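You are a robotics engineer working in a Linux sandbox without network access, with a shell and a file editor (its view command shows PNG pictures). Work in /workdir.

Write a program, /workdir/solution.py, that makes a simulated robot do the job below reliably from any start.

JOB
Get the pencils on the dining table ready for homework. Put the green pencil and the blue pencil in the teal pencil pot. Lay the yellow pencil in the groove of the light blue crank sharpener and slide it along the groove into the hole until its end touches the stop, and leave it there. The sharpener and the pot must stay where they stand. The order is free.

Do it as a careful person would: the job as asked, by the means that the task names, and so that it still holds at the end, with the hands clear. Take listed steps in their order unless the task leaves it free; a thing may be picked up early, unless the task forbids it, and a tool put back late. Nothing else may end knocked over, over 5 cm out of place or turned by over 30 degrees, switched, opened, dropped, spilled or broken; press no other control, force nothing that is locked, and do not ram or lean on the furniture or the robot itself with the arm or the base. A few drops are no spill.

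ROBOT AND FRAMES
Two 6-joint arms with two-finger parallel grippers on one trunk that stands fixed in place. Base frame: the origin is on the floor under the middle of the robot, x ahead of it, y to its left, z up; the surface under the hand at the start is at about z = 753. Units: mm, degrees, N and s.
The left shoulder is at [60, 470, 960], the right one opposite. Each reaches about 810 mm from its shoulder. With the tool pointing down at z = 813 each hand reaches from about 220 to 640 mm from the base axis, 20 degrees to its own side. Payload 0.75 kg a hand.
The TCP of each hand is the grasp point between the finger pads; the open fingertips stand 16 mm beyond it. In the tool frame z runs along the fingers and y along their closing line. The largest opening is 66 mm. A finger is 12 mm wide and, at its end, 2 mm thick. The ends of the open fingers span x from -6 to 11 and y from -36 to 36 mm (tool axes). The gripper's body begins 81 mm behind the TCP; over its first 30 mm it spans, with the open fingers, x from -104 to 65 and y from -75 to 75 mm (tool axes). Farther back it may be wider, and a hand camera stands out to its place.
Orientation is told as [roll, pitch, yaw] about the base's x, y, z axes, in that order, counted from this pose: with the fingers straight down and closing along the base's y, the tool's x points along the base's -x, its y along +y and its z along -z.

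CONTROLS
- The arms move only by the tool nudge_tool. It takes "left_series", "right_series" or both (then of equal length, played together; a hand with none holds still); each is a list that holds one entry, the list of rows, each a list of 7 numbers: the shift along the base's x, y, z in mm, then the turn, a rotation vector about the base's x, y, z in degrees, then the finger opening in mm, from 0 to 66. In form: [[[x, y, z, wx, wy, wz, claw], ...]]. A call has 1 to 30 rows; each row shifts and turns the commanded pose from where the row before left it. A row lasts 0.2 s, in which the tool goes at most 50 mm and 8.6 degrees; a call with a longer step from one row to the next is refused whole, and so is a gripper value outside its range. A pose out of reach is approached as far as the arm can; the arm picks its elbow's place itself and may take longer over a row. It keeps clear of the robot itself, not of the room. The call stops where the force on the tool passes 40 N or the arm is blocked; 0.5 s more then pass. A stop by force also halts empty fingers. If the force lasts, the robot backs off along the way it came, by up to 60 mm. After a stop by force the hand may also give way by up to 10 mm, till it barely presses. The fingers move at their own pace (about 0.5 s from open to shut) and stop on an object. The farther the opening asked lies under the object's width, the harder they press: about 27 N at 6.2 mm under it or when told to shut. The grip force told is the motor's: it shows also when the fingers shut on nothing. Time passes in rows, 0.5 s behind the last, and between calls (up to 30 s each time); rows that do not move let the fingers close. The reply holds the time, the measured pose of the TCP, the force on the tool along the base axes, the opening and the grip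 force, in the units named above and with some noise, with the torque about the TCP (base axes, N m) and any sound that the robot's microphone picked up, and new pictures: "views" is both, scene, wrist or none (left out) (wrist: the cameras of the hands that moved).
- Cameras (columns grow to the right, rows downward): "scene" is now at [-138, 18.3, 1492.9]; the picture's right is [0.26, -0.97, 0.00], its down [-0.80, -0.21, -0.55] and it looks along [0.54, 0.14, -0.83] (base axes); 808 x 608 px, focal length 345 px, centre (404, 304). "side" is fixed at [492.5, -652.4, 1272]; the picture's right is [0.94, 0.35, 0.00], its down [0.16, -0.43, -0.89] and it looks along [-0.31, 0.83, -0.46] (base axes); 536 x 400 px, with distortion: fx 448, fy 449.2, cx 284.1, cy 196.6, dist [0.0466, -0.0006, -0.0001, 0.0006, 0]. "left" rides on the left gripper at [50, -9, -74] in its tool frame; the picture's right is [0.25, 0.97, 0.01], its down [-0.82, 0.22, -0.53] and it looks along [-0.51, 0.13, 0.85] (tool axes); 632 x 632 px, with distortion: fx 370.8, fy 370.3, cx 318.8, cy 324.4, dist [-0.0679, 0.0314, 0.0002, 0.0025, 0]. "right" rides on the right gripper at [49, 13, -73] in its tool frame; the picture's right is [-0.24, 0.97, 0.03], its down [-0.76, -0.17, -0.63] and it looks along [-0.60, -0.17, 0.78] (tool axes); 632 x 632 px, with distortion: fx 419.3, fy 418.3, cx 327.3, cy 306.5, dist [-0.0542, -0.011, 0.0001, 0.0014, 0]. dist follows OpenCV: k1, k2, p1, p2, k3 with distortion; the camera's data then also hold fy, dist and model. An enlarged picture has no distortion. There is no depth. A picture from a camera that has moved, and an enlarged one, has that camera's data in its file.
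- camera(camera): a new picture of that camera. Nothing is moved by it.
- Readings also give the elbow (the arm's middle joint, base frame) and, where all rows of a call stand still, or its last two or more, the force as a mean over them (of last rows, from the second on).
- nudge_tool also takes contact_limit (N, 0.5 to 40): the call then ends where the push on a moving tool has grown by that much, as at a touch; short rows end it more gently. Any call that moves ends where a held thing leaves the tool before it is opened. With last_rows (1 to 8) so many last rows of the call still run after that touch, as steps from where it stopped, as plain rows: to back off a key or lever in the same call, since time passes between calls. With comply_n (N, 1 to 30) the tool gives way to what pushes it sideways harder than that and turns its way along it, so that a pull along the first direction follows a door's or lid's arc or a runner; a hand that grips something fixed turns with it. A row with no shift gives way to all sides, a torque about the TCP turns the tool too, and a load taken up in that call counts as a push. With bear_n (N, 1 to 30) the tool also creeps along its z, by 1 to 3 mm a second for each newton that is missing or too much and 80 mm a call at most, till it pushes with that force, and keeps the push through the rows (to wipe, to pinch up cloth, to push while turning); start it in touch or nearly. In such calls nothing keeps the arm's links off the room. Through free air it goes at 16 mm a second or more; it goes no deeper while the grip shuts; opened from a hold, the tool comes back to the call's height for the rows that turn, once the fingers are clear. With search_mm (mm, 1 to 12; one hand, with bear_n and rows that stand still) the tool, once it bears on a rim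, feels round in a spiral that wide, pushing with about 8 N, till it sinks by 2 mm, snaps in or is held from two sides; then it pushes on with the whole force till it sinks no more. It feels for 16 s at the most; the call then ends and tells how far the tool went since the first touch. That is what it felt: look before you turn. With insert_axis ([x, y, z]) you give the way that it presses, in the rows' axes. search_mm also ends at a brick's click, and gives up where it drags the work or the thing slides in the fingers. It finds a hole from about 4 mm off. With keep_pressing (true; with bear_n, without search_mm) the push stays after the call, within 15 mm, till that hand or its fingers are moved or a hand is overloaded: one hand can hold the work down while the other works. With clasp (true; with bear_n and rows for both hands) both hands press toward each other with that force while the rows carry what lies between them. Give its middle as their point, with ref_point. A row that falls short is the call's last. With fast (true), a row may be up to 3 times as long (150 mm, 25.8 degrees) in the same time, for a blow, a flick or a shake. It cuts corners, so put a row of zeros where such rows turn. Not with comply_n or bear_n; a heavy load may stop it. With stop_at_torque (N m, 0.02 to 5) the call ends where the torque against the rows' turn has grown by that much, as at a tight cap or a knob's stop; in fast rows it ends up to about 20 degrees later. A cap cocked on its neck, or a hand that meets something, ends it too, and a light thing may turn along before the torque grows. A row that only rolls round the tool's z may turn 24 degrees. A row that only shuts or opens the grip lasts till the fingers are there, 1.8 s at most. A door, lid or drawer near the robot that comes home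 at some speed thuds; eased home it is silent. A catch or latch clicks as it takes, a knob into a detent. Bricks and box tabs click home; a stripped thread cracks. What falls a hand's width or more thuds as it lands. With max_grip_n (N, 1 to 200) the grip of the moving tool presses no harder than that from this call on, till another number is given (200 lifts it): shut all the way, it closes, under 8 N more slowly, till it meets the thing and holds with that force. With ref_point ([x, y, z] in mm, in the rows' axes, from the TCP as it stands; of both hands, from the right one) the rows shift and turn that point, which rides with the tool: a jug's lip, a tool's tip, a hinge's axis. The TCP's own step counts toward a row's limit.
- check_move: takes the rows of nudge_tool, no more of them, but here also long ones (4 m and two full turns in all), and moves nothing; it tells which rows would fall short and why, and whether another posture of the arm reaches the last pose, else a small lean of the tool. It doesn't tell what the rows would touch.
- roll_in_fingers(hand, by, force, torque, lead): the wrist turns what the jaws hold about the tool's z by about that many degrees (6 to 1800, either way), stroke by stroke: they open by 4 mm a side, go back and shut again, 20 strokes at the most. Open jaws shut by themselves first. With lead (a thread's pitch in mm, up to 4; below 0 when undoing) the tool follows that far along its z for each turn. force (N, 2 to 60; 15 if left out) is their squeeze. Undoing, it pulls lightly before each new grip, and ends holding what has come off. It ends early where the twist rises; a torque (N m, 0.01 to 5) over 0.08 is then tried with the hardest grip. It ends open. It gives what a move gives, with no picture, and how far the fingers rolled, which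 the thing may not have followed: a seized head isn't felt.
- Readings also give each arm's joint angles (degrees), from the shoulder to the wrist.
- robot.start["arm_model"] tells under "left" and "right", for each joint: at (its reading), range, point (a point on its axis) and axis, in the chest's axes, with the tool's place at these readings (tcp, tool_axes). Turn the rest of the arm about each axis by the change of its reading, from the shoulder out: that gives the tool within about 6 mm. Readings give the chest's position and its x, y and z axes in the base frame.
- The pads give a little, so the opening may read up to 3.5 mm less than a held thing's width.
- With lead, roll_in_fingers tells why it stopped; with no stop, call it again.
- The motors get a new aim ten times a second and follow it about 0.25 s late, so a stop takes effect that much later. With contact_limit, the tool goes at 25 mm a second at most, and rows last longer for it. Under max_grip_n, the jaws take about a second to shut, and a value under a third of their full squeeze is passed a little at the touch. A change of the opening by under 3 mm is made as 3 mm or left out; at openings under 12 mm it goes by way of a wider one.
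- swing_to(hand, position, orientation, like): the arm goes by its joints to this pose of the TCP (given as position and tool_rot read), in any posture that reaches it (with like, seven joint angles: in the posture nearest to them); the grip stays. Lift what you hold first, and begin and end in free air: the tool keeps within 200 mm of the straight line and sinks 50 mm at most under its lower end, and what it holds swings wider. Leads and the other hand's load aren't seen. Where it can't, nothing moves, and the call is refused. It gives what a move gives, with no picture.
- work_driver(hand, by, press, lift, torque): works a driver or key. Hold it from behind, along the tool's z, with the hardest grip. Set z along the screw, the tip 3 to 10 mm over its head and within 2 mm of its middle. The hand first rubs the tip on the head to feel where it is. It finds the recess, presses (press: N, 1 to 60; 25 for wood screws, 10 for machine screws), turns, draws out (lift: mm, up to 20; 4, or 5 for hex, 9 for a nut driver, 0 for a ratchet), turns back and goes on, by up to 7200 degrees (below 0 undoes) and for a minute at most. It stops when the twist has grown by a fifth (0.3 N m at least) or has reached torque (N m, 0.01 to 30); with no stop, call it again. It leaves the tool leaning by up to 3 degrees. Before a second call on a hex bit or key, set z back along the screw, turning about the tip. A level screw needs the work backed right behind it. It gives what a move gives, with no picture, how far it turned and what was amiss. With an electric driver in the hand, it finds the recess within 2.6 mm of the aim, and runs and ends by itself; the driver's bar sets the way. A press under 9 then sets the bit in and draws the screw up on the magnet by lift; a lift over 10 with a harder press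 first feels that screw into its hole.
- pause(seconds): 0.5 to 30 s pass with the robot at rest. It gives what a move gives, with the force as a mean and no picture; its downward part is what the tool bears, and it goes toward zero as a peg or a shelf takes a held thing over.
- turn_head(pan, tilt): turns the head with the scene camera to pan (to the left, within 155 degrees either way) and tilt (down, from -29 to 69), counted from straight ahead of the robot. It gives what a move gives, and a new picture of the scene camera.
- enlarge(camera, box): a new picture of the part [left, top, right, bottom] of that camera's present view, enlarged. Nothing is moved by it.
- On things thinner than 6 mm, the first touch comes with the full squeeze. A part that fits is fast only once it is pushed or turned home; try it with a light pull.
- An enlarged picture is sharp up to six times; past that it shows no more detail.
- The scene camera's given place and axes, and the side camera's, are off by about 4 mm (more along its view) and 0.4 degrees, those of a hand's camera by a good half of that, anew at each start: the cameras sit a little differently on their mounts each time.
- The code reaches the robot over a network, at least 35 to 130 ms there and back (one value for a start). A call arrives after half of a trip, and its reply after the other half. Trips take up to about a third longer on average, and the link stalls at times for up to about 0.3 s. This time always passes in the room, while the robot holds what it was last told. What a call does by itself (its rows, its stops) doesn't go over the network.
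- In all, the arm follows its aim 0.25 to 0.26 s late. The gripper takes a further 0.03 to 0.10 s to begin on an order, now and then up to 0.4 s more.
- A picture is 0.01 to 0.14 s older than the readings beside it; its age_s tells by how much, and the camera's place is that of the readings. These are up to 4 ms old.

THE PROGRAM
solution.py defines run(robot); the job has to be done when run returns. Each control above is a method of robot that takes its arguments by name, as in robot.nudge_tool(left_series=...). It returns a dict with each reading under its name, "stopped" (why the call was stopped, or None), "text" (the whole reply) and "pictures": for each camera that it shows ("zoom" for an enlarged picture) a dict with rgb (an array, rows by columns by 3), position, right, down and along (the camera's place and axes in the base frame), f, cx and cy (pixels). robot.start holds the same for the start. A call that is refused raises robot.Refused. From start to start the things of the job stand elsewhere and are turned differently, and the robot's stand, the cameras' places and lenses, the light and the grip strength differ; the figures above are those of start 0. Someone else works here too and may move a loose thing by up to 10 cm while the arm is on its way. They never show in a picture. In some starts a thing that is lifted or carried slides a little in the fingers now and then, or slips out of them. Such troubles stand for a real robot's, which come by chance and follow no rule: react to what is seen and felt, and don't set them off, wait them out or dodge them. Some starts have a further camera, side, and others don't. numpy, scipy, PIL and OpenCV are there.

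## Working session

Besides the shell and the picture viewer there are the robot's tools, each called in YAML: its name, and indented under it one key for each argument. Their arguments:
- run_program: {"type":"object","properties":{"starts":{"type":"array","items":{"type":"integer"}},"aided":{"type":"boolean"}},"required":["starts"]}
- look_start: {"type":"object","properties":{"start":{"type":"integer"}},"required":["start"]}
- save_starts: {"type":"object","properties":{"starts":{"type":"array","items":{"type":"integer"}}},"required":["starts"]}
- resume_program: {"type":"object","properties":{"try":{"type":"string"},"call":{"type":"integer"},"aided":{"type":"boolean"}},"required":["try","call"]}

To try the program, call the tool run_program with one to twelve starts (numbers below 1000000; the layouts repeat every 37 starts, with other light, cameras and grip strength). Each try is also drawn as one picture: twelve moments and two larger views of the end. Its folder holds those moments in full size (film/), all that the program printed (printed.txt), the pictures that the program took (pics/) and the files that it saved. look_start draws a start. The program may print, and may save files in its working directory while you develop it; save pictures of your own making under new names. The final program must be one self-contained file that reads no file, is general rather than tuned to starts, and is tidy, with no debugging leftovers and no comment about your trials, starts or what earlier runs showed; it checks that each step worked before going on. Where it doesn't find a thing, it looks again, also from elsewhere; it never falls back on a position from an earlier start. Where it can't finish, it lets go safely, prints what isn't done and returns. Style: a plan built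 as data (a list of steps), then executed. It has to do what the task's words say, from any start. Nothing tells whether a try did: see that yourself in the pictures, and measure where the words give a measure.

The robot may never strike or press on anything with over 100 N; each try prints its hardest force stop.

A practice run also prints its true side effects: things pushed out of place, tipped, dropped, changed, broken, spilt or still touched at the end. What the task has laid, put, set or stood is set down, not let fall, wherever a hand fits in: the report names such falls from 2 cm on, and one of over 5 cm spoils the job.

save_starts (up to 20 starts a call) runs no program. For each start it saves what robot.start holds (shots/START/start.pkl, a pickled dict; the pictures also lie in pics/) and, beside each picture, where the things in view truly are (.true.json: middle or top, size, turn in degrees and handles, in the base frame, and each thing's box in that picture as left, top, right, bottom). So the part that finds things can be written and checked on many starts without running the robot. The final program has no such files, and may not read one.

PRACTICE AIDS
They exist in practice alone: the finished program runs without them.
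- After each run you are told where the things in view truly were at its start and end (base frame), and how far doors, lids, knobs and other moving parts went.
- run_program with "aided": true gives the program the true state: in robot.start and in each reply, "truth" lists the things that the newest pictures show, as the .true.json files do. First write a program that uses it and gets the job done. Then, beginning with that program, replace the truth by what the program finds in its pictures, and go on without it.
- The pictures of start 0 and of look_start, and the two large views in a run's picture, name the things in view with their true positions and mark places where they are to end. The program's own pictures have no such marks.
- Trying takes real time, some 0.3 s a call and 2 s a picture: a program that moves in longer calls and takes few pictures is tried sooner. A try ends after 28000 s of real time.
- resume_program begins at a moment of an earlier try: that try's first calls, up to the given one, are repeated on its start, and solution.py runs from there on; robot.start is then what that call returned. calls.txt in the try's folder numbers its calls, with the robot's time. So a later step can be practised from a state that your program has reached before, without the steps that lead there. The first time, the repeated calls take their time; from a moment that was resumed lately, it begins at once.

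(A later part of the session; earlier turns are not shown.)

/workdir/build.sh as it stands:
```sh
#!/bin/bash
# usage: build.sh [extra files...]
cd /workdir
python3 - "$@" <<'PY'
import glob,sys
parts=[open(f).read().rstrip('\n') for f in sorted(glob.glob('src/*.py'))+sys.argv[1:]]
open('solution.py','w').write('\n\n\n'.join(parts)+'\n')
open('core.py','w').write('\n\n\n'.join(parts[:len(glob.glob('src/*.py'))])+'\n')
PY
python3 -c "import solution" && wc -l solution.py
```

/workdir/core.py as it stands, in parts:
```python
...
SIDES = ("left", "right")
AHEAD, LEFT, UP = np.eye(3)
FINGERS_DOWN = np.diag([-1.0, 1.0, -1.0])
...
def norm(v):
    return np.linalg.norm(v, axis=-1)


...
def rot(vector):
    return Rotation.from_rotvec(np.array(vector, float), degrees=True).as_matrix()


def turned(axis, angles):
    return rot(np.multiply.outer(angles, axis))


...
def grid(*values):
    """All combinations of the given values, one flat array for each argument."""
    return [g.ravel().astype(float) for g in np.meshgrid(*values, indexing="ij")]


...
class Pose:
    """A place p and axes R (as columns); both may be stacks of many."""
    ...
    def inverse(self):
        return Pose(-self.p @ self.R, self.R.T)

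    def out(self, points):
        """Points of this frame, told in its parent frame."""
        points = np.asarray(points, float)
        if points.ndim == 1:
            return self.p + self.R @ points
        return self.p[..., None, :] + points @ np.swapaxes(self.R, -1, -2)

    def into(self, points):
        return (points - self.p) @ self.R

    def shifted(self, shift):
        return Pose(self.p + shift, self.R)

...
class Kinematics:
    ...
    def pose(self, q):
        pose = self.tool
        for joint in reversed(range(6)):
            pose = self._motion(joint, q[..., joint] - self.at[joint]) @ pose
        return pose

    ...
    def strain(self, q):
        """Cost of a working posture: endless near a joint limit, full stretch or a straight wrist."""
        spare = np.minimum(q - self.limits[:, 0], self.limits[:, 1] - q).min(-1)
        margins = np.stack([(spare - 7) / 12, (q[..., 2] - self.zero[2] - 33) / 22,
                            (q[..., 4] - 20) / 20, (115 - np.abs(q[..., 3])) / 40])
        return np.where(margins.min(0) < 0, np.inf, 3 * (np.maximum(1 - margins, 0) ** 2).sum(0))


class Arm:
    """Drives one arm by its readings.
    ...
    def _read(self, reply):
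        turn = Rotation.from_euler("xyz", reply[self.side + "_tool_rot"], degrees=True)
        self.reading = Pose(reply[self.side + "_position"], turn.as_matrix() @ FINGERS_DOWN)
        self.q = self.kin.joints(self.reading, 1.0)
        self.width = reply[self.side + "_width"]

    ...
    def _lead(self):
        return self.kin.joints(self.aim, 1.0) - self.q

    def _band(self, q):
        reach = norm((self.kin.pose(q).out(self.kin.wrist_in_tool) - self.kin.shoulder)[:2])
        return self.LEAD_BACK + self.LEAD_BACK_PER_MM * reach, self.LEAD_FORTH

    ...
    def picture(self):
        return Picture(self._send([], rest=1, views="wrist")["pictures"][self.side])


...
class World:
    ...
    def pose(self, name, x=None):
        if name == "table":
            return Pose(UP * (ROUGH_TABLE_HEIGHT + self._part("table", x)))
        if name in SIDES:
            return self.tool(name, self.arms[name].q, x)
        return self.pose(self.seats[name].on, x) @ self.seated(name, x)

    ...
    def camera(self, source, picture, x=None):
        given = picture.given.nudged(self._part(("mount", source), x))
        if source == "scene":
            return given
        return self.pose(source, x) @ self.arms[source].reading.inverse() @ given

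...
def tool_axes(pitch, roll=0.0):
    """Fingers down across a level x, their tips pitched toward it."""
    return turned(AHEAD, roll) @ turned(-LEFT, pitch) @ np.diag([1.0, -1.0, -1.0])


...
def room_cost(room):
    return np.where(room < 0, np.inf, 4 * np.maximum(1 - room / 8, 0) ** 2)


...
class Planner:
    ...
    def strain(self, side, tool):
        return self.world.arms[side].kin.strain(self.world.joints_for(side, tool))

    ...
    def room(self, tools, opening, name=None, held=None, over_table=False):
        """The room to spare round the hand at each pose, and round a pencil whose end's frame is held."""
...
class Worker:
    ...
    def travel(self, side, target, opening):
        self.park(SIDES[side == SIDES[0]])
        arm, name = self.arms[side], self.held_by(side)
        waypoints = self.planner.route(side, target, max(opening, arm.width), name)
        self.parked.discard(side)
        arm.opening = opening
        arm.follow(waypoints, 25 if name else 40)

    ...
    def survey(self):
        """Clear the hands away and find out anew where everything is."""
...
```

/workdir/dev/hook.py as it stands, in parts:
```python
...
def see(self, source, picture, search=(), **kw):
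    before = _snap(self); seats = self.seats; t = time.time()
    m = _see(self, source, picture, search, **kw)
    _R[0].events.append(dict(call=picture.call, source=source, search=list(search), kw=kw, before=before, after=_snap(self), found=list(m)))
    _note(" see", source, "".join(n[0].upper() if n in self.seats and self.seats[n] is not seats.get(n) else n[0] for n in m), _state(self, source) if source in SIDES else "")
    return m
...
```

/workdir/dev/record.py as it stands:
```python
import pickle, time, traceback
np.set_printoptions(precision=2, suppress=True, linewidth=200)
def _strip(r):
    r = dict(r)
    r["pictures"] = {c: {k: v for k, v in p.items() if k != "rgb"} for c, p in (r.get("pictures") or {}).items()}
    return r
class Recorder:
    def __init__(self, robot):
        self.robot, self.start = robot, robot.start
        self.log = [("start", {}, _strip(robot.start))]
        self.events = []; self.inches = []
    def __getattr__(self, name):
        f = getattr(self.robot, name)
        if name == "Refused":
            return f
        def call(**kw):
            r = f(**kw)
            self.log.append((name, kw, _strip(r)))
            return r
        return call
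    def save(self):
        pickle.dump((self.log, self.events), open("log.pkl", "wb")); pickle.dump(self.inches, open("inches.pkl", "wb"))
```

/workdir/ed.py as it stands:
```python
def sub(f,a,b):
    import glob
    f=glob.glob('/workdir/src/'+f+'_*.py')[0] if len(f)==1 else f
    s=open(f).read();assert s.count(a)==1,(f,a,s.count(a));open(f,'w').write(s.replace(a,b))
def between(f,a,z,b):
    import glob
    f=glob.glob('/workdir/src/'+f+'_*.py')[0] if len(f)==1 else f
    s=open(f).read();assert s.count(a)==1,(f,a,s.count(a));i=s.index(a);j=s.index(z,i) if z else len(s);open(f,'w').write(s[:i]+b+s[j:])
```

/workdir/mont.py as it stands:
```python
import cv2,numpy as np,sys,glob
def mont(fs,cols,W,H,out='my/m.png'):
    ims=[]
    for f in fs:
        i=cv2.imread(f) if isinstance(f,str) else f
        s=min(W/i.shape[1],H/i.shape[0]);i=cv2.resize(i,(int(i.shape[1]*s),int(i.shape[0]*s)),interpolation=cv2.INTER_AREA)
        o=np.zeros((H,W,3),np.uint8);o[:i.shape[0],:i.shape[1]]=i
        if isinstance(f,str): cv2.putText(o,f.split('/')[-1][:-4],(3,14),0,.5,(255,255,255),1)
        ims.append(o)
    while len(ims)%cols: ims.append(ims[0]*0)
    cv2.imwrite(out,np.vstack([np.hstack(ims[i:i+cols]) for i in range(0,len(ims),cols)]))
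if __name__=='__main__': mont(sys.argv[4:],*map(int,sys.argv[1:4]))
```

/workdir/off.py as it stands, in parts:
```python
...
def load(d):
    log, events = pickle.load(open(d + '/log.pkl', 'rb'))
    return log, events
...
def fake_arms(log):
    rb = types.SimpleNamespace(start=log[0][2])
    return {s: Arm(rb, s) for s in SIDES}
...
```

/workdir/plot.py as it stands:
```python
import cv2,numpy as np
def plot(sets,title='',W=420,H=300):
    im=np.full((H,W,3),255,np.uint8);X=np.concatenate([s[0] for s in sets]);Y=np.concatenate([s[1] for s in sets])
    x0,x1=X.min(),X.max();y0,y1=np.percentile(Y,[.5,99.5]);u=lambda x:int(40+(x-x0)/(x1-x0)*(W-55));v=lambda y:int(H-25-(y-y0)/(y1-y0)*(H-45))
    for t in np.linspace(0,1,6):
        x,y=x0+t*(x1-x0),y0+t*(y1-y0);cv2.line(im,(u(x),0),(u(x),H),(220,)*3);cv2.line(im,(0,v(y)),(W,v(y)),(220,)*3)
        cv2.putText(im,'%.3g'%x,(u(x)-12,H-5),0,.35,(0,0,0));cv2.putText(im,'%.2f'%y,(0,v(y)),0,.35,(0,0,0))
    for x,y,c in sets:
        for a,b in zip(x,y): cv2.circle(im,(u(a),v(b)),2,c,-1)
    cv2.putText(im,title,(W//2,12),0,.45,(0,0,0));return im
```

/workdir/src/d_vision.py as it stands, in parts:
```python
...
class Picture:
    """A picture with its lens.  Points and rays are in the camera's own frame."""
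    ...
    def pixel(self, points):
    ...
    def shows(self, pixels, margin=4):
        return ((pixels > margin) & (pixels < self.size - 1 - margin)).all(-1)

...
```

```bash
cd /workdir && for s in 3 2; do awk '/slide_to_stop/{n++} n==1' runs/014_start$s/trace.txt | grep -v "see scene" | sed 's/ see left//; s/tipz.*tail/tail/' | awk '/inch/{printf "%s", $0; next}1' | tr -s ' ' | head -26; tail -1 runs/014_start$s/trace.txt; done; grep -h -i -A12 '"goal' shots/3/pics/000_scene.true.json | tr -d ' \n' | cut -c1-900; python3 -c "
import json;j=json.load(open('shots/3/pics/000_scene.true.json'));print([k for k in j]);print([t for t in j['things'] if t['name'] in('pencil','sharpener bore')], {k:v for k,v in j.items() if k!='things'})"
```

```text
115 slide_to_stop yellow
118 spy tail [-109.46 2.06 53.83] tip [-87. -2.7 98.8] sh [427.4 199.4]
120 inch [ 8.1 0.8 -11.5] miss [ 0.7 -0.7 0.7]121 y tail [-109.33 1.95 53.84] tip [-124.9 -0.1 61.3] sh [426.5 199.6]
122 inch [ 6.3 0.5 -6.1] miss [ 0.9 -0.2 0.4]123 sy tail [-109.45 1.83 53.9 ] tip [-117.8 -0.2 55.7] sh [426.5 199.6]
124 inch [ 5.8 0.4 -2.1] miss [ 0.1 -1. -0.3]125 sy tail [-109.69 1.79 53.9 ] tip [-112.2 -1. 53.4] sh [426.7 199.6]
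126 inch [5.7 1.3 0.1] miss [-0.4 -1.6 -0.1]127 sy tail [-106.51 1.56 53.91] tip [-106.9 -1.3 53.5] sh [426.8 199.7]
128 inch [5.7 1.8 0.1] miss [ 1.9 -1.6 1.1]129 spy tail [-98.87 1.07 53.91] tip [-99.2 -1.4 54.6] sh [426.9 199.6]
130 inch [ 5.7 1.7 -0.9] miss [1.6 0.3 1. ]131 spy tail [-91.18 2.03 53.93] tip [-91.5 0.4 54.5] sh [426.9 199.5]
132 inch [ 5.8 -0. -0.9] miss [-0.4 -0.4 -0. ]133 spy tail [-85.86 1.11 53.93] tip [-86.2 -0.3 53.5] sh [426.9 199.5]
134 inch [ 5.6 0.6 -0. ] miss [-0.8 0.8 0.8]135 spy tail [-81. 2.08 53.94] tip [-81.3 1.2 54.3] sh [427. 199.4]
136 inch [ 4.7 -0.8 -0.8] miss [-0.8 -0.6 -0.4]137 spy tail [-76.99 2.31 53.95] tip [-77.4 -0.3 53.1] sh [426.8 199.4]
138 inch [2.5 0.6 0.4] miss [-0.4 -0.1 -0.4]139 spy tail [-76.68 2.3 53.97] tip [-76.9 0. 53.1] sh [428.4 199.4]
140 inch [2.4 0.2 0.5] miss [ 0.6 -0.8 -0.5]141 spy tail [-76.35 2.26 53.98] tip [-76.6 -0.6 53. ] sh [431. 199.4]
142 inch [2.2 0.9 0.5] miss [ 1.4 -1.7 1.4]143 Spy tail [-76.82 1.43 53.98] tip [-77.4 -1.8 55.1] sh [435.4 199.8]
144 inch [ 2.5 2. -1.5] miss [-0.9 -0.5 -0.6]145 spy tail [-76.6 2.24 53.99] tip [-76.9 -0.1 52.9] sh [436.4 199.8]
146 inch [2.3 0.4 0.5] miss [ 0.4 1. -0.6]147 spy tail [-76.34 2.27 54. ] tip [-76.4 1.3 52.8] sh [438.5 199.7]
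148 inch [ 2.3 -1. 0.6] miss [0.4 0.2 0.3]149 Spy tail [-76.89 2.3 54.01] tip [-77. 0.3 53.7] sh [441.9 199.8]
151 spy tail [-75.95 2.3 54.02] tip [-104.7 1.6 67.5] sh [442.1 199.5]
151 TROUBLE the yellow pencil sticks 5 mm short of the stop
151 let_go
152 survey
158 -> {'green': 'pot', 'blue': 'pot', 'yellow': 'sharpener'}
real 606 s
122 slide_to_stop yellow
125 spy tail [-107.77 0.48 53.55] tip [-86.1 -1.1 98.9] sh [462.2 151.3]
127 inch [ 7.8 2.1 -9. ] miss [ 1.7 -2.2 1.1]128 y tail [-108.17 0.36 53.6 ] tip [-122.6 -2.6 61.6] sh [462.1 151.5]
129 inch [ 4.8 4.1 -6.6] miss [ 0.7 -2.2 0.9]130 y tail [-108.26 0.36 53.63] tip [-116.7 -2.4 55.8] sh [462. 151.5]
131 inch [ 5. 4. -2.3] miss [ 2.2 -1. 0.9]132 y tail [-108.1 0.2 53.63] tip [-108.9 -1.7 54.4] sh [462. 151.4]
133 inch [ 5.2 3.3 -0.9] miss [-0.2 -2.1 0.4]134 sy tail [-103.08 0.28 53.64] tip [-104. -2.1 54. ] sh [462.1 151.7]
135 inch [ 5.1 3.6 -0.5] miss [0.8 0.6 1.2]136 sy tail [-96.02 0.33 53.64] tip [-97.2 0.4 54.6] sh [462.2 151.8]
137 inch [ 5.8 1.4 -1.2] miss [ 0.9 -1. 0.6]138 sy tail [-89.51 0.38 53.64] tip [-90.5 -1. 54.1] sh [462.2 151.6]
139 inch [ 5.4 2.7 -0.7] miss [-0.9 0.3 1.4]140 sy tail [-84.11 0.43 53.65] tip [-85.2 0.5 54.9] sh [462.2 151.6]
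141 inch [ 5.9 1.3 -1.4] miss [ 1.5 -0.8 0.4]142 sy tail [-76.96 0.45 53.65] tip [-77.9 -1.4 53.8] sh [462.1 151.6]
143 inch [ 2.4 2.2 -0.4] miss [-1.8 -2.6 0.6]144 sy tail [-76.42 0.78 53.65] tip [-77.4 -1.9 54. ] sh [462.1 151.6]
145 inch [ 1.9 2.6 -0.6] miss [-1.6 0.5 -2.2]146 sy tail [-76.52 0.82 53.65] tip [-77. 1. 51.2] sh [462.9 151.8]
147 inch [ 2.9 -0.1 2.2] miss [-1.3 1.4 -1.4]148 sy tail [-76.27 0.93 53.65] tip [-77.1 1.9 52. ] sh [464.8 152.3]
149 inch [ 3.1 -1. 1.4] miss [ 0.9 -1. 2.3]150 Spy tail [-76.48 0.71 53.65] tip [-77.3 -1.3 55.5] sh [468.1 153.6]
151 inch [ 2.1 2.1 -2.2] miss [-0.3 -0. -0.2]152 spy tail [-76.24 0.82 53.65] tip [-76.8 0.1 53.2] sh [469.9 154.3]
154 sy tail [-75.84 0.89 53.65] tip [-104.2 1.5 65.9] sh [470. 154.]
154 TROUBLE the yellow pencil sticks 5 mm short of the stop
154 let_go
155 survey
160 -> {'green': 'pot', 'blue': 'pot', 'yellow': 'sharpener'}
real 647 s
['time_s', 'things']
[{'name': 'pencil', 'centre': [290.0, 195.0, 758.0], 'size': [104.0, 7.0, 7.0], 'yaw': -90.0, 'tilt': 0, 'foot_top_z': [754.0, 762.0], 'box': [286, 370, 327, 377]}, {'name': 'sharpener bore', 'top': [404.0, 198.0, 804.0], 'size': [14.0, 112.0], 'yaw': -89.0}] {'time_s': 0.0}
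```

```bash
cd /workdir && cat > dev/probe_hole.py <<'E'
def execute(worker, plan):
    worker.survey(); w = worker.world
    for side in SIDES:
        pitch, yaw, x, z = grid([45, 55, 65, 75], [-20, -10, 0, 10, 20], [-120, -100, -80, -60], [72, 80])
        T = w.pose("sharpener") @ Pose(np.stack([x, 0 * x, z], -1), turned(UP, yaw) @ tool_axes(pitch))
        cam = w.pose("sharpener").into(T.out([50, -9 if side == "left" else 13, -74]))
        T = T.shifted(-np.outer(cam[:, 1], w.pose("sharpener").R[:, 1]))
        angle = np.degrees(np.arctan2(cam[:, 2] - 55, 20 - cam[:, 0]))
        cost = angle + worker.planner.strain(side, T) + room_cost(worker.planner.room(T, 66, over_table=True) - 3)
        i = cost.argmin(); print(side, pitch[i], yaw[i], x[i], z[i], angle[i], cost[i])
        if cost[i] < np.inf:
            worker.travel(side, T[i], 66)
            p = worker.arms[side].picture(); w.see(side, p)
            c = p.pixel(w.camera(side, p).into(w.pose("sharpener").out([20, 0, 56])))
            z = Picture(worker.robot.enlarge(camera=side, box=[int(v) for v in np.r_[c - 50, c + 50].clip(0, 631)])["pictures"]["zoom"])
            seen = w.camera(side, z).inverse() @ w.pose("sharpener"); im = np.ascontiguousarray((255 * (z.rgb[..., ::-1] / 255) ** .6).astype(np.uint8))
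            for xx in (12.8, 27.7, 32.5):
                for yy in (-7.15, 7.15):
                    cv2.circle(im, tuple(z.pixel(seen.out([xx, yy, 50])).round().astype(int).tolist()), 2, (0, 0, 255), -1)
            cv2.imwrite("hole_%s.png" % side, im)
    return []
E
./build.sh dev/record.py dev/hook.py dev/probe_hole.py
```

```text
1786 solution.py
```

run_program:
  starts: [2]
  aided: true

```text
start 2: the program ran to its end; ended at 34 s after 18 calls; force stops 0; side effects: none; picture: runs/015_start2/film.png
truly, at the start (base frame, mm): coloured pencil middle [387.0, -180.0, 754.0], turned -174.0 degrees; pencil pot middle [433.0, -21.0, 798.0], turned 35.0 degrees; coloured pencil middle [289.0, -10.0, 754.0], turned 82.0 degrees; pencil middle [302.0, 125.0, 754.0], turned -8.0 degrees; sharpener bore top [439.0, 143.0, 800.0], turned -73.0 degrees; crank pencil sharpener middle [459.0, 150.0, 800.0], turned -73.0 degrees; sharpener crank middle [560.0, 181.0, 790.0], turned to -0.0 degrees (shut 0.0, open 360.0)
truly, at the end (base frame, mm): coloured pencil middle [387.0, -180.0, 754.0], turned -174.0 degrees; pencil pot middle [433.0, -21.0, 798.0], turned 35.0 degrees; coloured pencil middle [289.0, -10.0, 754.0], turned 82.0 degrees; pencil middle [302.0, 125.0, 754.0], turned -8.0 degrees; sharpener bore top [439.0, 143.0, 800.0], turned -73.0 degrees; crank pencil sharpener middle [459.0, 150.0, 800.0], turned -73.0 degrees; sharpener crank middle [560.0, 181.0, 790.0], turned to -0.0 degrees (shut 0.0, open 360.0)
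truly, parts that move: sharpener crank turns from 0 (shut) to 360 (open) degrees: -0 at the start, -0 to -0 on the way, -0 at the end
left 45.0 20.0 -120.0 80.0 35.3204071005597 36.30175271375024
right 65.0 10.0 -80.0 80.0 35.3941792764645 39.67926176268354
All done.
```

```bash
cd /workdir && python3 mont.py 2 640 640 runs/015_start2/hole_*.png
```

```text
(no output)
```

View /workdir/my/m.png

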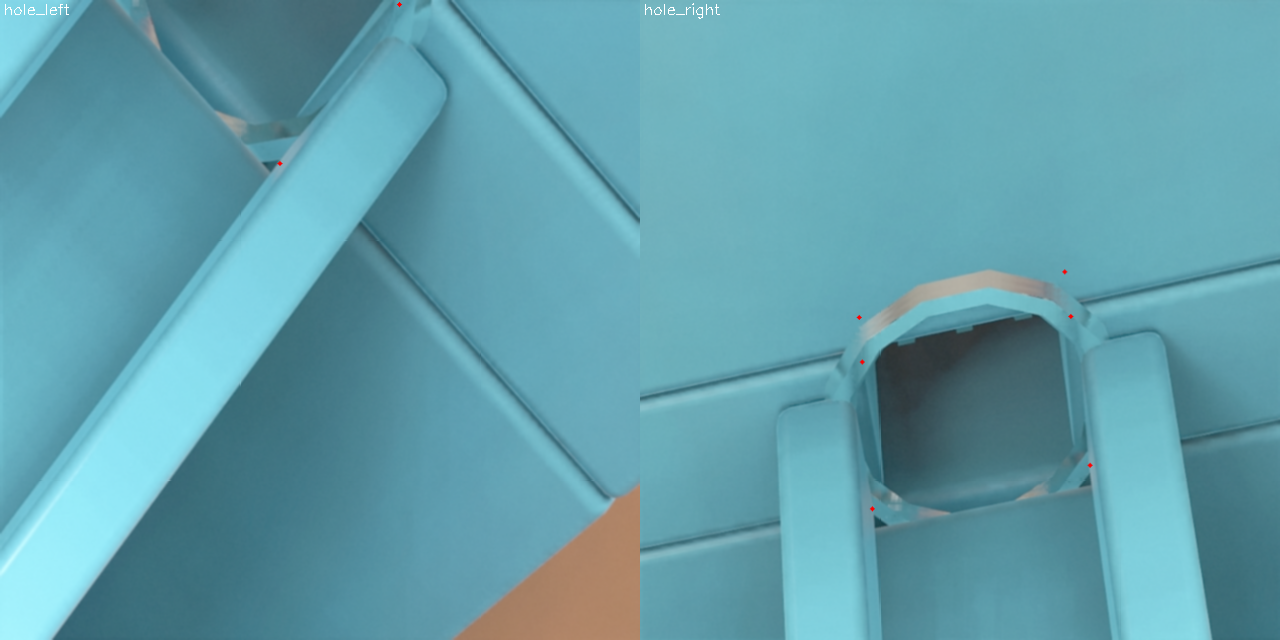

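```bash
cd /workdir && python3 - <<'E'
from ed import *
between('dev/probe_hole.py','        pitch, yaw','        if cost[i]','''        rng = np.random.default_rng(0); N = 60000; S = w.pose("sharpener")
        R = Rotation.random(N, random_state=1).as_matrix(); d = rng.uniform(130, 200, N); angle = rng.uniform(4, 20, N)
        eye = S.out(np.stack([20 - d * np.cos(np.radians(angle)), 0 * d, 55 + d * np.sin(np.radians(angle))], -1))
        P0 = Picture(worker.robot.start["pictures"][side]); mount = Arm(worker.robot, side).reading.inverse() @ P0.given
        T = Pose(eye, R) @ mount.inverse(); v = np.einsum("nji,nj->ni", R, S.out([20, 0, 55]) - eye); px = P0.pixel(v)
        ok = (v[:, 2] > 0) & P0.shows(px, 60) & (px[:, 1] < 210)
        T, angle = T[ok], angle[ok]; cost = angle + worker.planner.strain(side, T); ok = cost < np.inf; T, angle, cost = T[ok], angle[ok], cost[ok]
        cost += room_cost(worker.planner.room(T, 66, over_table=True) - 8)
        i = cost.argmin(); print(side, angle[i], cost[i])
''')
sub('dev/probe_hole.py','c - 50, c + 50','c - 40, c + 40')
E
./build.sh dev/record.py dev/hook.py dev/probe_hole.py
```

```text
1788 solution.py
```

run_program:
  starts: [2]
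  aided: true

```text
start 2: the program ran to its end; ended at 28 s after 17 calls; force stops 0; side effects: none; picture: runs/016_start2/film.png
truly, at the start (base frame, mm): coloured pencil middle [387.0, -180.0, 754.0], turned -174.0 degrees; pencil pot middle [433.0, -21.0, 798.0], turned 35.0 degrees; coloured pencil middle [289.0, -10.0, 754.0], turned 82.0 degrees; pencil middle [302.0, 125.0, 754.0], turned -8.0 degrees; sharpener bore top [439.0, 143.0, 800.0], turned -73.0 degrees; crank pencil sharpener middle [459.0, 150.0, 800.0], turned -73.0 degrees; sharpener crank middle [560.0, 181.0, 790.0], turned to -0.0 degrees (shut 0.0, open 360.0)
truly, at the end (base frame, mm): coloured pencil middle [387.0, -180.0, 754.0], turned -174.0 degrees; pencil pot middle [433.0, -21.0, 798.0], turned 35.0 degrees; coloured pencil middle [289.0, -10.0, 754.0], turned 82.0 degrees; pencil middle [302.0, 125.0, 754.0], turned -8.0 degrees; sharpener bore top [439.0, 143.0, 800.0], turned -73.0 degrees; crank pencil sharpener middle [459.0, 150.0, 800.0], turned -73.0 degrees; sharpener crank middle [560.0, 181.0, 790.0], turned to -0.0 degrees (shut 0.0, open 360.0)
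truly, parts that move: sharpener crank turns from 0 (shut) to 360 (open) degrees: -0 at the start, -0 to -0 on the way, -0 at the end
left 4.8822507661322625 4.8850750857230505
right 4.120822624233732 5.112478911102039
All done.
```

```bash
cd /workdir && python3 mont.py 2 600 600 runs/016_start2/hole_*.png
```

```text
(no output)
```

View /workdir/my/m.png

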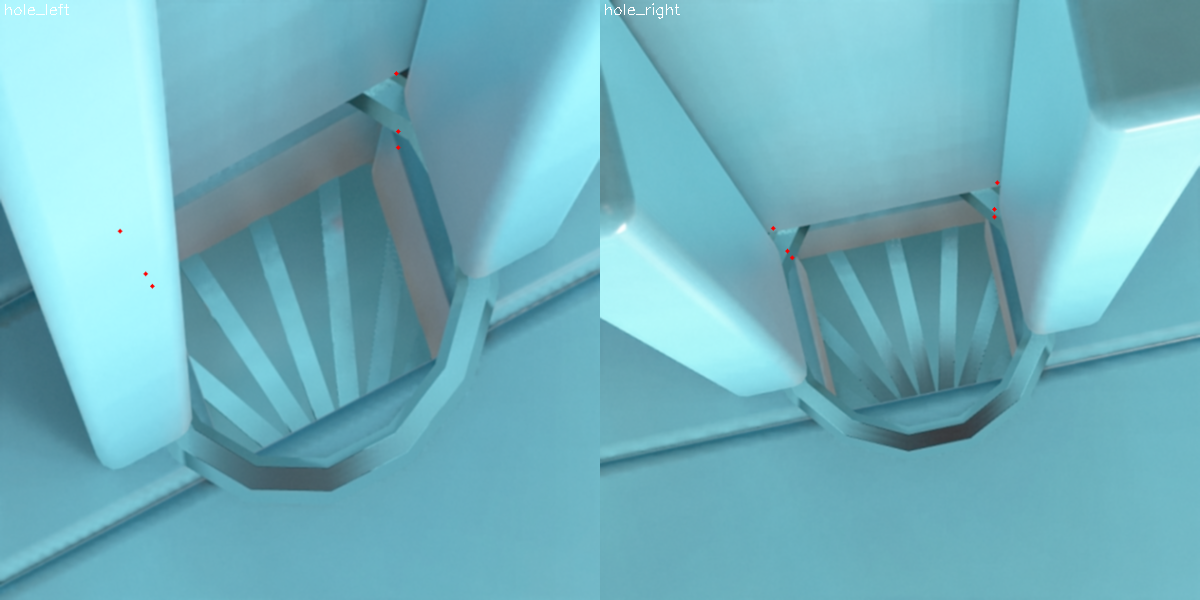

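```bash
cd /workdir && cat > t23.py <<'E'
from off import *
for d in sys.argv[1:]:
    log,_=load('runs/'+d);S={}
    for i,(n,kw,r) in enumerate(log):
        T={t['name']:t for t in r.get('truth') or []}
        if all(k in T for k in('pencil','sharpener bore','crank pencil sharpener')):
            s=T['crank pencil sharpener'];F=Pose(s['centre'],rot(UP*(s['yaw']+90)));p=F.into(np.array(T['pencil']['centre']))
            if p[0]>-30: S[tuple(np.r_[s['centre'],T['pencil']['centre']])]=np.r_[i,p,F.into(np.array(T['sharpener bore']['top'])),T['pencil']['size'][0],s['size']]
    v=np.array(list(S.values()));print(d,len(v),v.mean(0),v[:,1])
import json
print([(t['size']) for s in range(20) for t in json.load(open(f'shots/{s}/pics/000_scene.true.json'))['things'] if t['name'] in('pencil','sharpener bore')][:20])
E
python3 t23.py 014_start3 014_start2
```

```text
014_start3 17 [173.24 -23.86   1.48   4.   -21.66  -0.33   0.   104.    80.   165.   100.  ] [-27.98 -23.98 -23.98 -23.98 -22.98 -23.98 -22.98 -22.96 -22.98 -23.98 -22.98 -23.98 -22.98 -23.98 -23.98 -23.98 -23.98]
014_start2 19 [189.63 -23.36   0.65   4.   -21.34  -0.3    0.   104.    80.   165.   100.  ] [-24.04 -23.09 -22.79 -22.79 -22.79 -23.75 -22.79 -22.79 -22.79 -22.79 -23.75 -23.75 -24.04 -23.75 -23.75 -23.09 -23.75 -23.75 -23.75]
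[[104.0, 7.0, 7.0], [14.0, 112.0], [104.0, 7.0, 7.0], [14.0, 112.0], [104.0, 7.0, 7.0], [14.0, 112.0], [104.0, 7.0, 7.0], [14.0, 112.0], [104.0, 7.0, 7.0], [14.0, 112.0], [104.0, 7.0, 7.0], [14.0, 112.0], [104.0, 7.0, 7.0], [14.0, 112.0], [104.0, 7.0, 7.0], [14.0, 112.0], [104.0, 7.0, 7.0], [14.0, 112.0], [104.0, 7.0, 7.0], [14.0, 112.0]]
```

```bash
cd /workdir && cat > t24.py <<'E'
from off import *
from plot import plot
ims=[];D=[]
for d in sys.argv[1:]:
    D.append(np.array(pickle.load(open('runs/'+d+'/inches.pkl','rb'))))
cols=[(0,0,255),(255,0,0),(0,160,0),(0,160,255),(200,0,200),(200,200,0)]*3
for j in range(6):
    ims.append(plot([((v[:,2,j]-v[:,0,j]).clip(-2.5,2.5),v[:,3,j].clip(-1.5,1.5),c) for v,c in zip(D,cols)],'j%d lead after vs moved'%j))
mont(ims,3,480,340,'my/p.png')
v=np.vstack(D);print('miss sd',(v[:,2]-v[:,1]).std(0),'signed',((v[:,2]-v[:,1])*np.sign(v[:,1]-v[:,0])).mean(0))
E
python3 t24.py 014_start3 014_start2
```

```text
miss sd [0.11 0.15 0.25 0.2  0.26 0.23] signed [-0.   -0.01  0.06  0.06  0.08  0.08]
```

View /workdir/my/p.png

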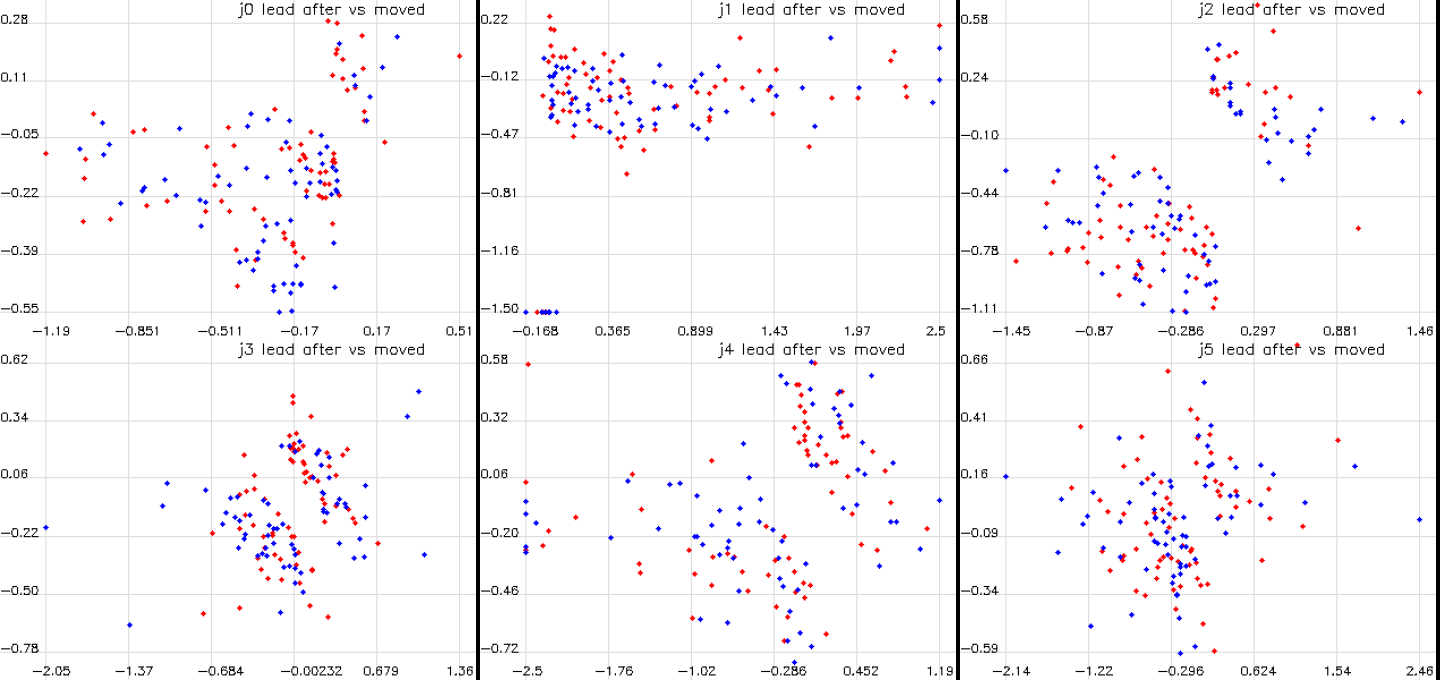

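```bash
cd /workdir && cat > t25.py <<'E'
from off import *
def seq(d):
    log,_=load('runs/'+d);A=fake_arms(log);S=[]
    for i,(name,kw,r) in enumerate(log):
        if name=='swing_to':
            s=kw['hand'];a=A[s];q0=a.q;a._read(r);a.aim=Pose(kw['position'],Rotation.from_euler('xyz',kw['orientation'],degrees=True).as_matrix()@FINGERS_DOWN);kind='swing'
        elif name=='nudge_tool':
            s='left' if 'left_series' in kw else 'right';a=A[s];q0=a.q;rows=np.array(kw[s+'_series'][0]);p0=a.reading.p
            for w in rows: a.aim=Pose(a.aim.p+w[:3],rot(w[3:6])@a.aim.R)
            a._read(r);kind='still' if not rows[:,:6].any() else 'part' if rows[-1,:6].any() else 'inch' if norm(a.reading.p-p0)<28 and S[-1][1]!='part' else 'long'
        else: continue
        S.append((s,kind,a.q-q0,a._lead(),a._band(a.q),i,a.q))
    return S
if __name__=='__main__':
  SS=[seq(d) for d in sys.argv[1:]]
  for gain in (0,.3,.6,1):
    for shrink in (0,.08,.15,.25):
        E=[];L=[]
        for S in SS:
            off={s:np.zeros(6) for s in SIDES}
            for s,kind,dq,lead,(b,f),i,q in S:
                if kind=='swing': off[s]=np.zeros(6)
                if kind not in('inch','long'): continue
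                b,f=b+shrink,f-shrink
                if kind=='inch':
                    e=np.where(np.abs(dq)>.1,lead-np.where(dq>0,f,b)-off[s],np.nan);E.append(e);off[s]=off[s]+gain*np.nan_to_num(e)
                elif gain: off[s]=np.clip(off[s],lead-f,lead-b)
        print(gain,shrink,np.sqrt(np.nanmean(np.square(E),0)))
  for S in SS[:2]: print([(s[0],i,int(q[0]),round(l[0],1).item()) for s,k,dq,l,_,i,q in S if k in('long','swing')][:36])
E
python3 t25.py 014_start3 014_start2
```

```text
0 0 [0.17 0.18 0.33 0.27 0.32 0.27]
0 0.08 [0.21 0.16 0.28 0.24 0.28 0.23]
0 0.15 [0.27 0.18 0.25 0.24 0.26 0.21]
0 0.25 [0.35 0.24 0.23 0.27 0.27 0.23]
0.3 0 [0.15 0.16 0.32 0.27 0.31 0.27]
0.3 0.08 [0.17 0.15 0.28 0.22 0.28 0.24]
0.3 0.15 [0.21 0.16 0.26 0.2  0.28 0.24]
0.3 0.25 [0.23 0.18 0.26 0.23 0.3  0.28]
0.6 0 [0.14 0.15 0.34 0.3  0.33 0.29]
0.6 0.08 [0.16 0.15 0.3  0.24 0.29 0.26]
0.6 0.15 [0.19 0.15 0.27 0.21 0.28 0.26]
0.6 0.25 [0.21 0.17 0.27 0.23 0.31 0.29]
1 0 [0.15 0.16 0.39 0.36 0.37 0.33]
1 0.08 [0.16 0.15 0.34 0.27 0.32 0.3 ]
1 0.15 [0.19 0.16 0.31 0.23 0.31 0.29]
1 0.25 [0.22 0.17 0.3  0.26 0.32 0.32]
[('l', 1, 6, -0.1), ('r', 2, 6, -0.4), ('r', 10, 42, 0.0), ('r', 13, 46, 0.2), ('r', 24, 46, 0.0), ('r', 27, 76, 0.4), ('r', 32, 76, -0.1), ('r', 37, 80, 0.1), ('r', 38, 6, -0.5), ('r', 39, 5, 0.1), ('r', 46, 57, 0.1), ('r', 49, 61, 0.2), ('r', 61, 61, -0.1), ('r', 65, 76, 0.2), ('r', 70, 76, 0.0), ('r', 74, 80, 0.3), ('r', 75, 6, -0.5), ('r', 76, 6, -0.0), ('l', 81, 54, 0.2), ('l', 84, 46, -0.4), ('l', 94, 46, 0.2), ('l', 98, 43, -0.0), ('l', 109, 43, -0.0), ('l', 111, 5, 0.3), ('l', 112, 5, 0.1), ('l', 117, 47, -0.2), ('l', 119, 53, 0.0), ('l', 150, 47, 0.2), ('l', 152, 47, 0.1), ('l', 154, 5, 0.1), ('l', 155, 5, 0.1), ('l', 160, 45, 0.1), ('l', 162, 47, 0.2),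 ('l', 187, 46, 0.0), ('l', 189, 46, -0.1), ('l', 191, 5, 0.4)]
[('l', 1, 6, -0.3), ('r', 2, 6, -0.2), ('r', 11, 46, 0.3), ('r', 14, 49, 0.3), ('r', 16, 49, 0.1), ('r', 18, 5, -0.1), ('r', 19, 5, 0.1), ('r', 27, 38, 0.3), ('r', 30, 41, 0.0), ('r', 39, 41, -0.1), ('r', 42, 35, -0.3), ('r', 47, 35, 0.2), ('r', 52, 31, -0.1), ('r', 53, 6, -0.4), ('r', 54, 6, -0.4), ('l', 60, 59, 0.2), ('l', 63, 56, -0.2), ('l', 72, 56, 0.1), ('l', 75, 63, 0.3), ('l', 80, 63, 0.1), ('l', 84, 66, 0.2), ('l', 85, 5, -0.1), ('l', 86, 5, 0.1), ('l', 92, 55, 0.2), ('l', 95, 60, 0.0), ('l', 104, 60, -0.2), ('l', 107, 50, -0.2), ('l', 117, 50, 0.2), ('l', 118, 4, 0.1), ('l', 119, 5, 0.5), ('l', 126, 54, 0.2), ('l', 153, 50, 0.2), ('l', 155, 50, 0.0), ('l', 156, 5, -0.6), ('l', 157, 5, 0.1), ('l', 164, 50, 0.3)]
```

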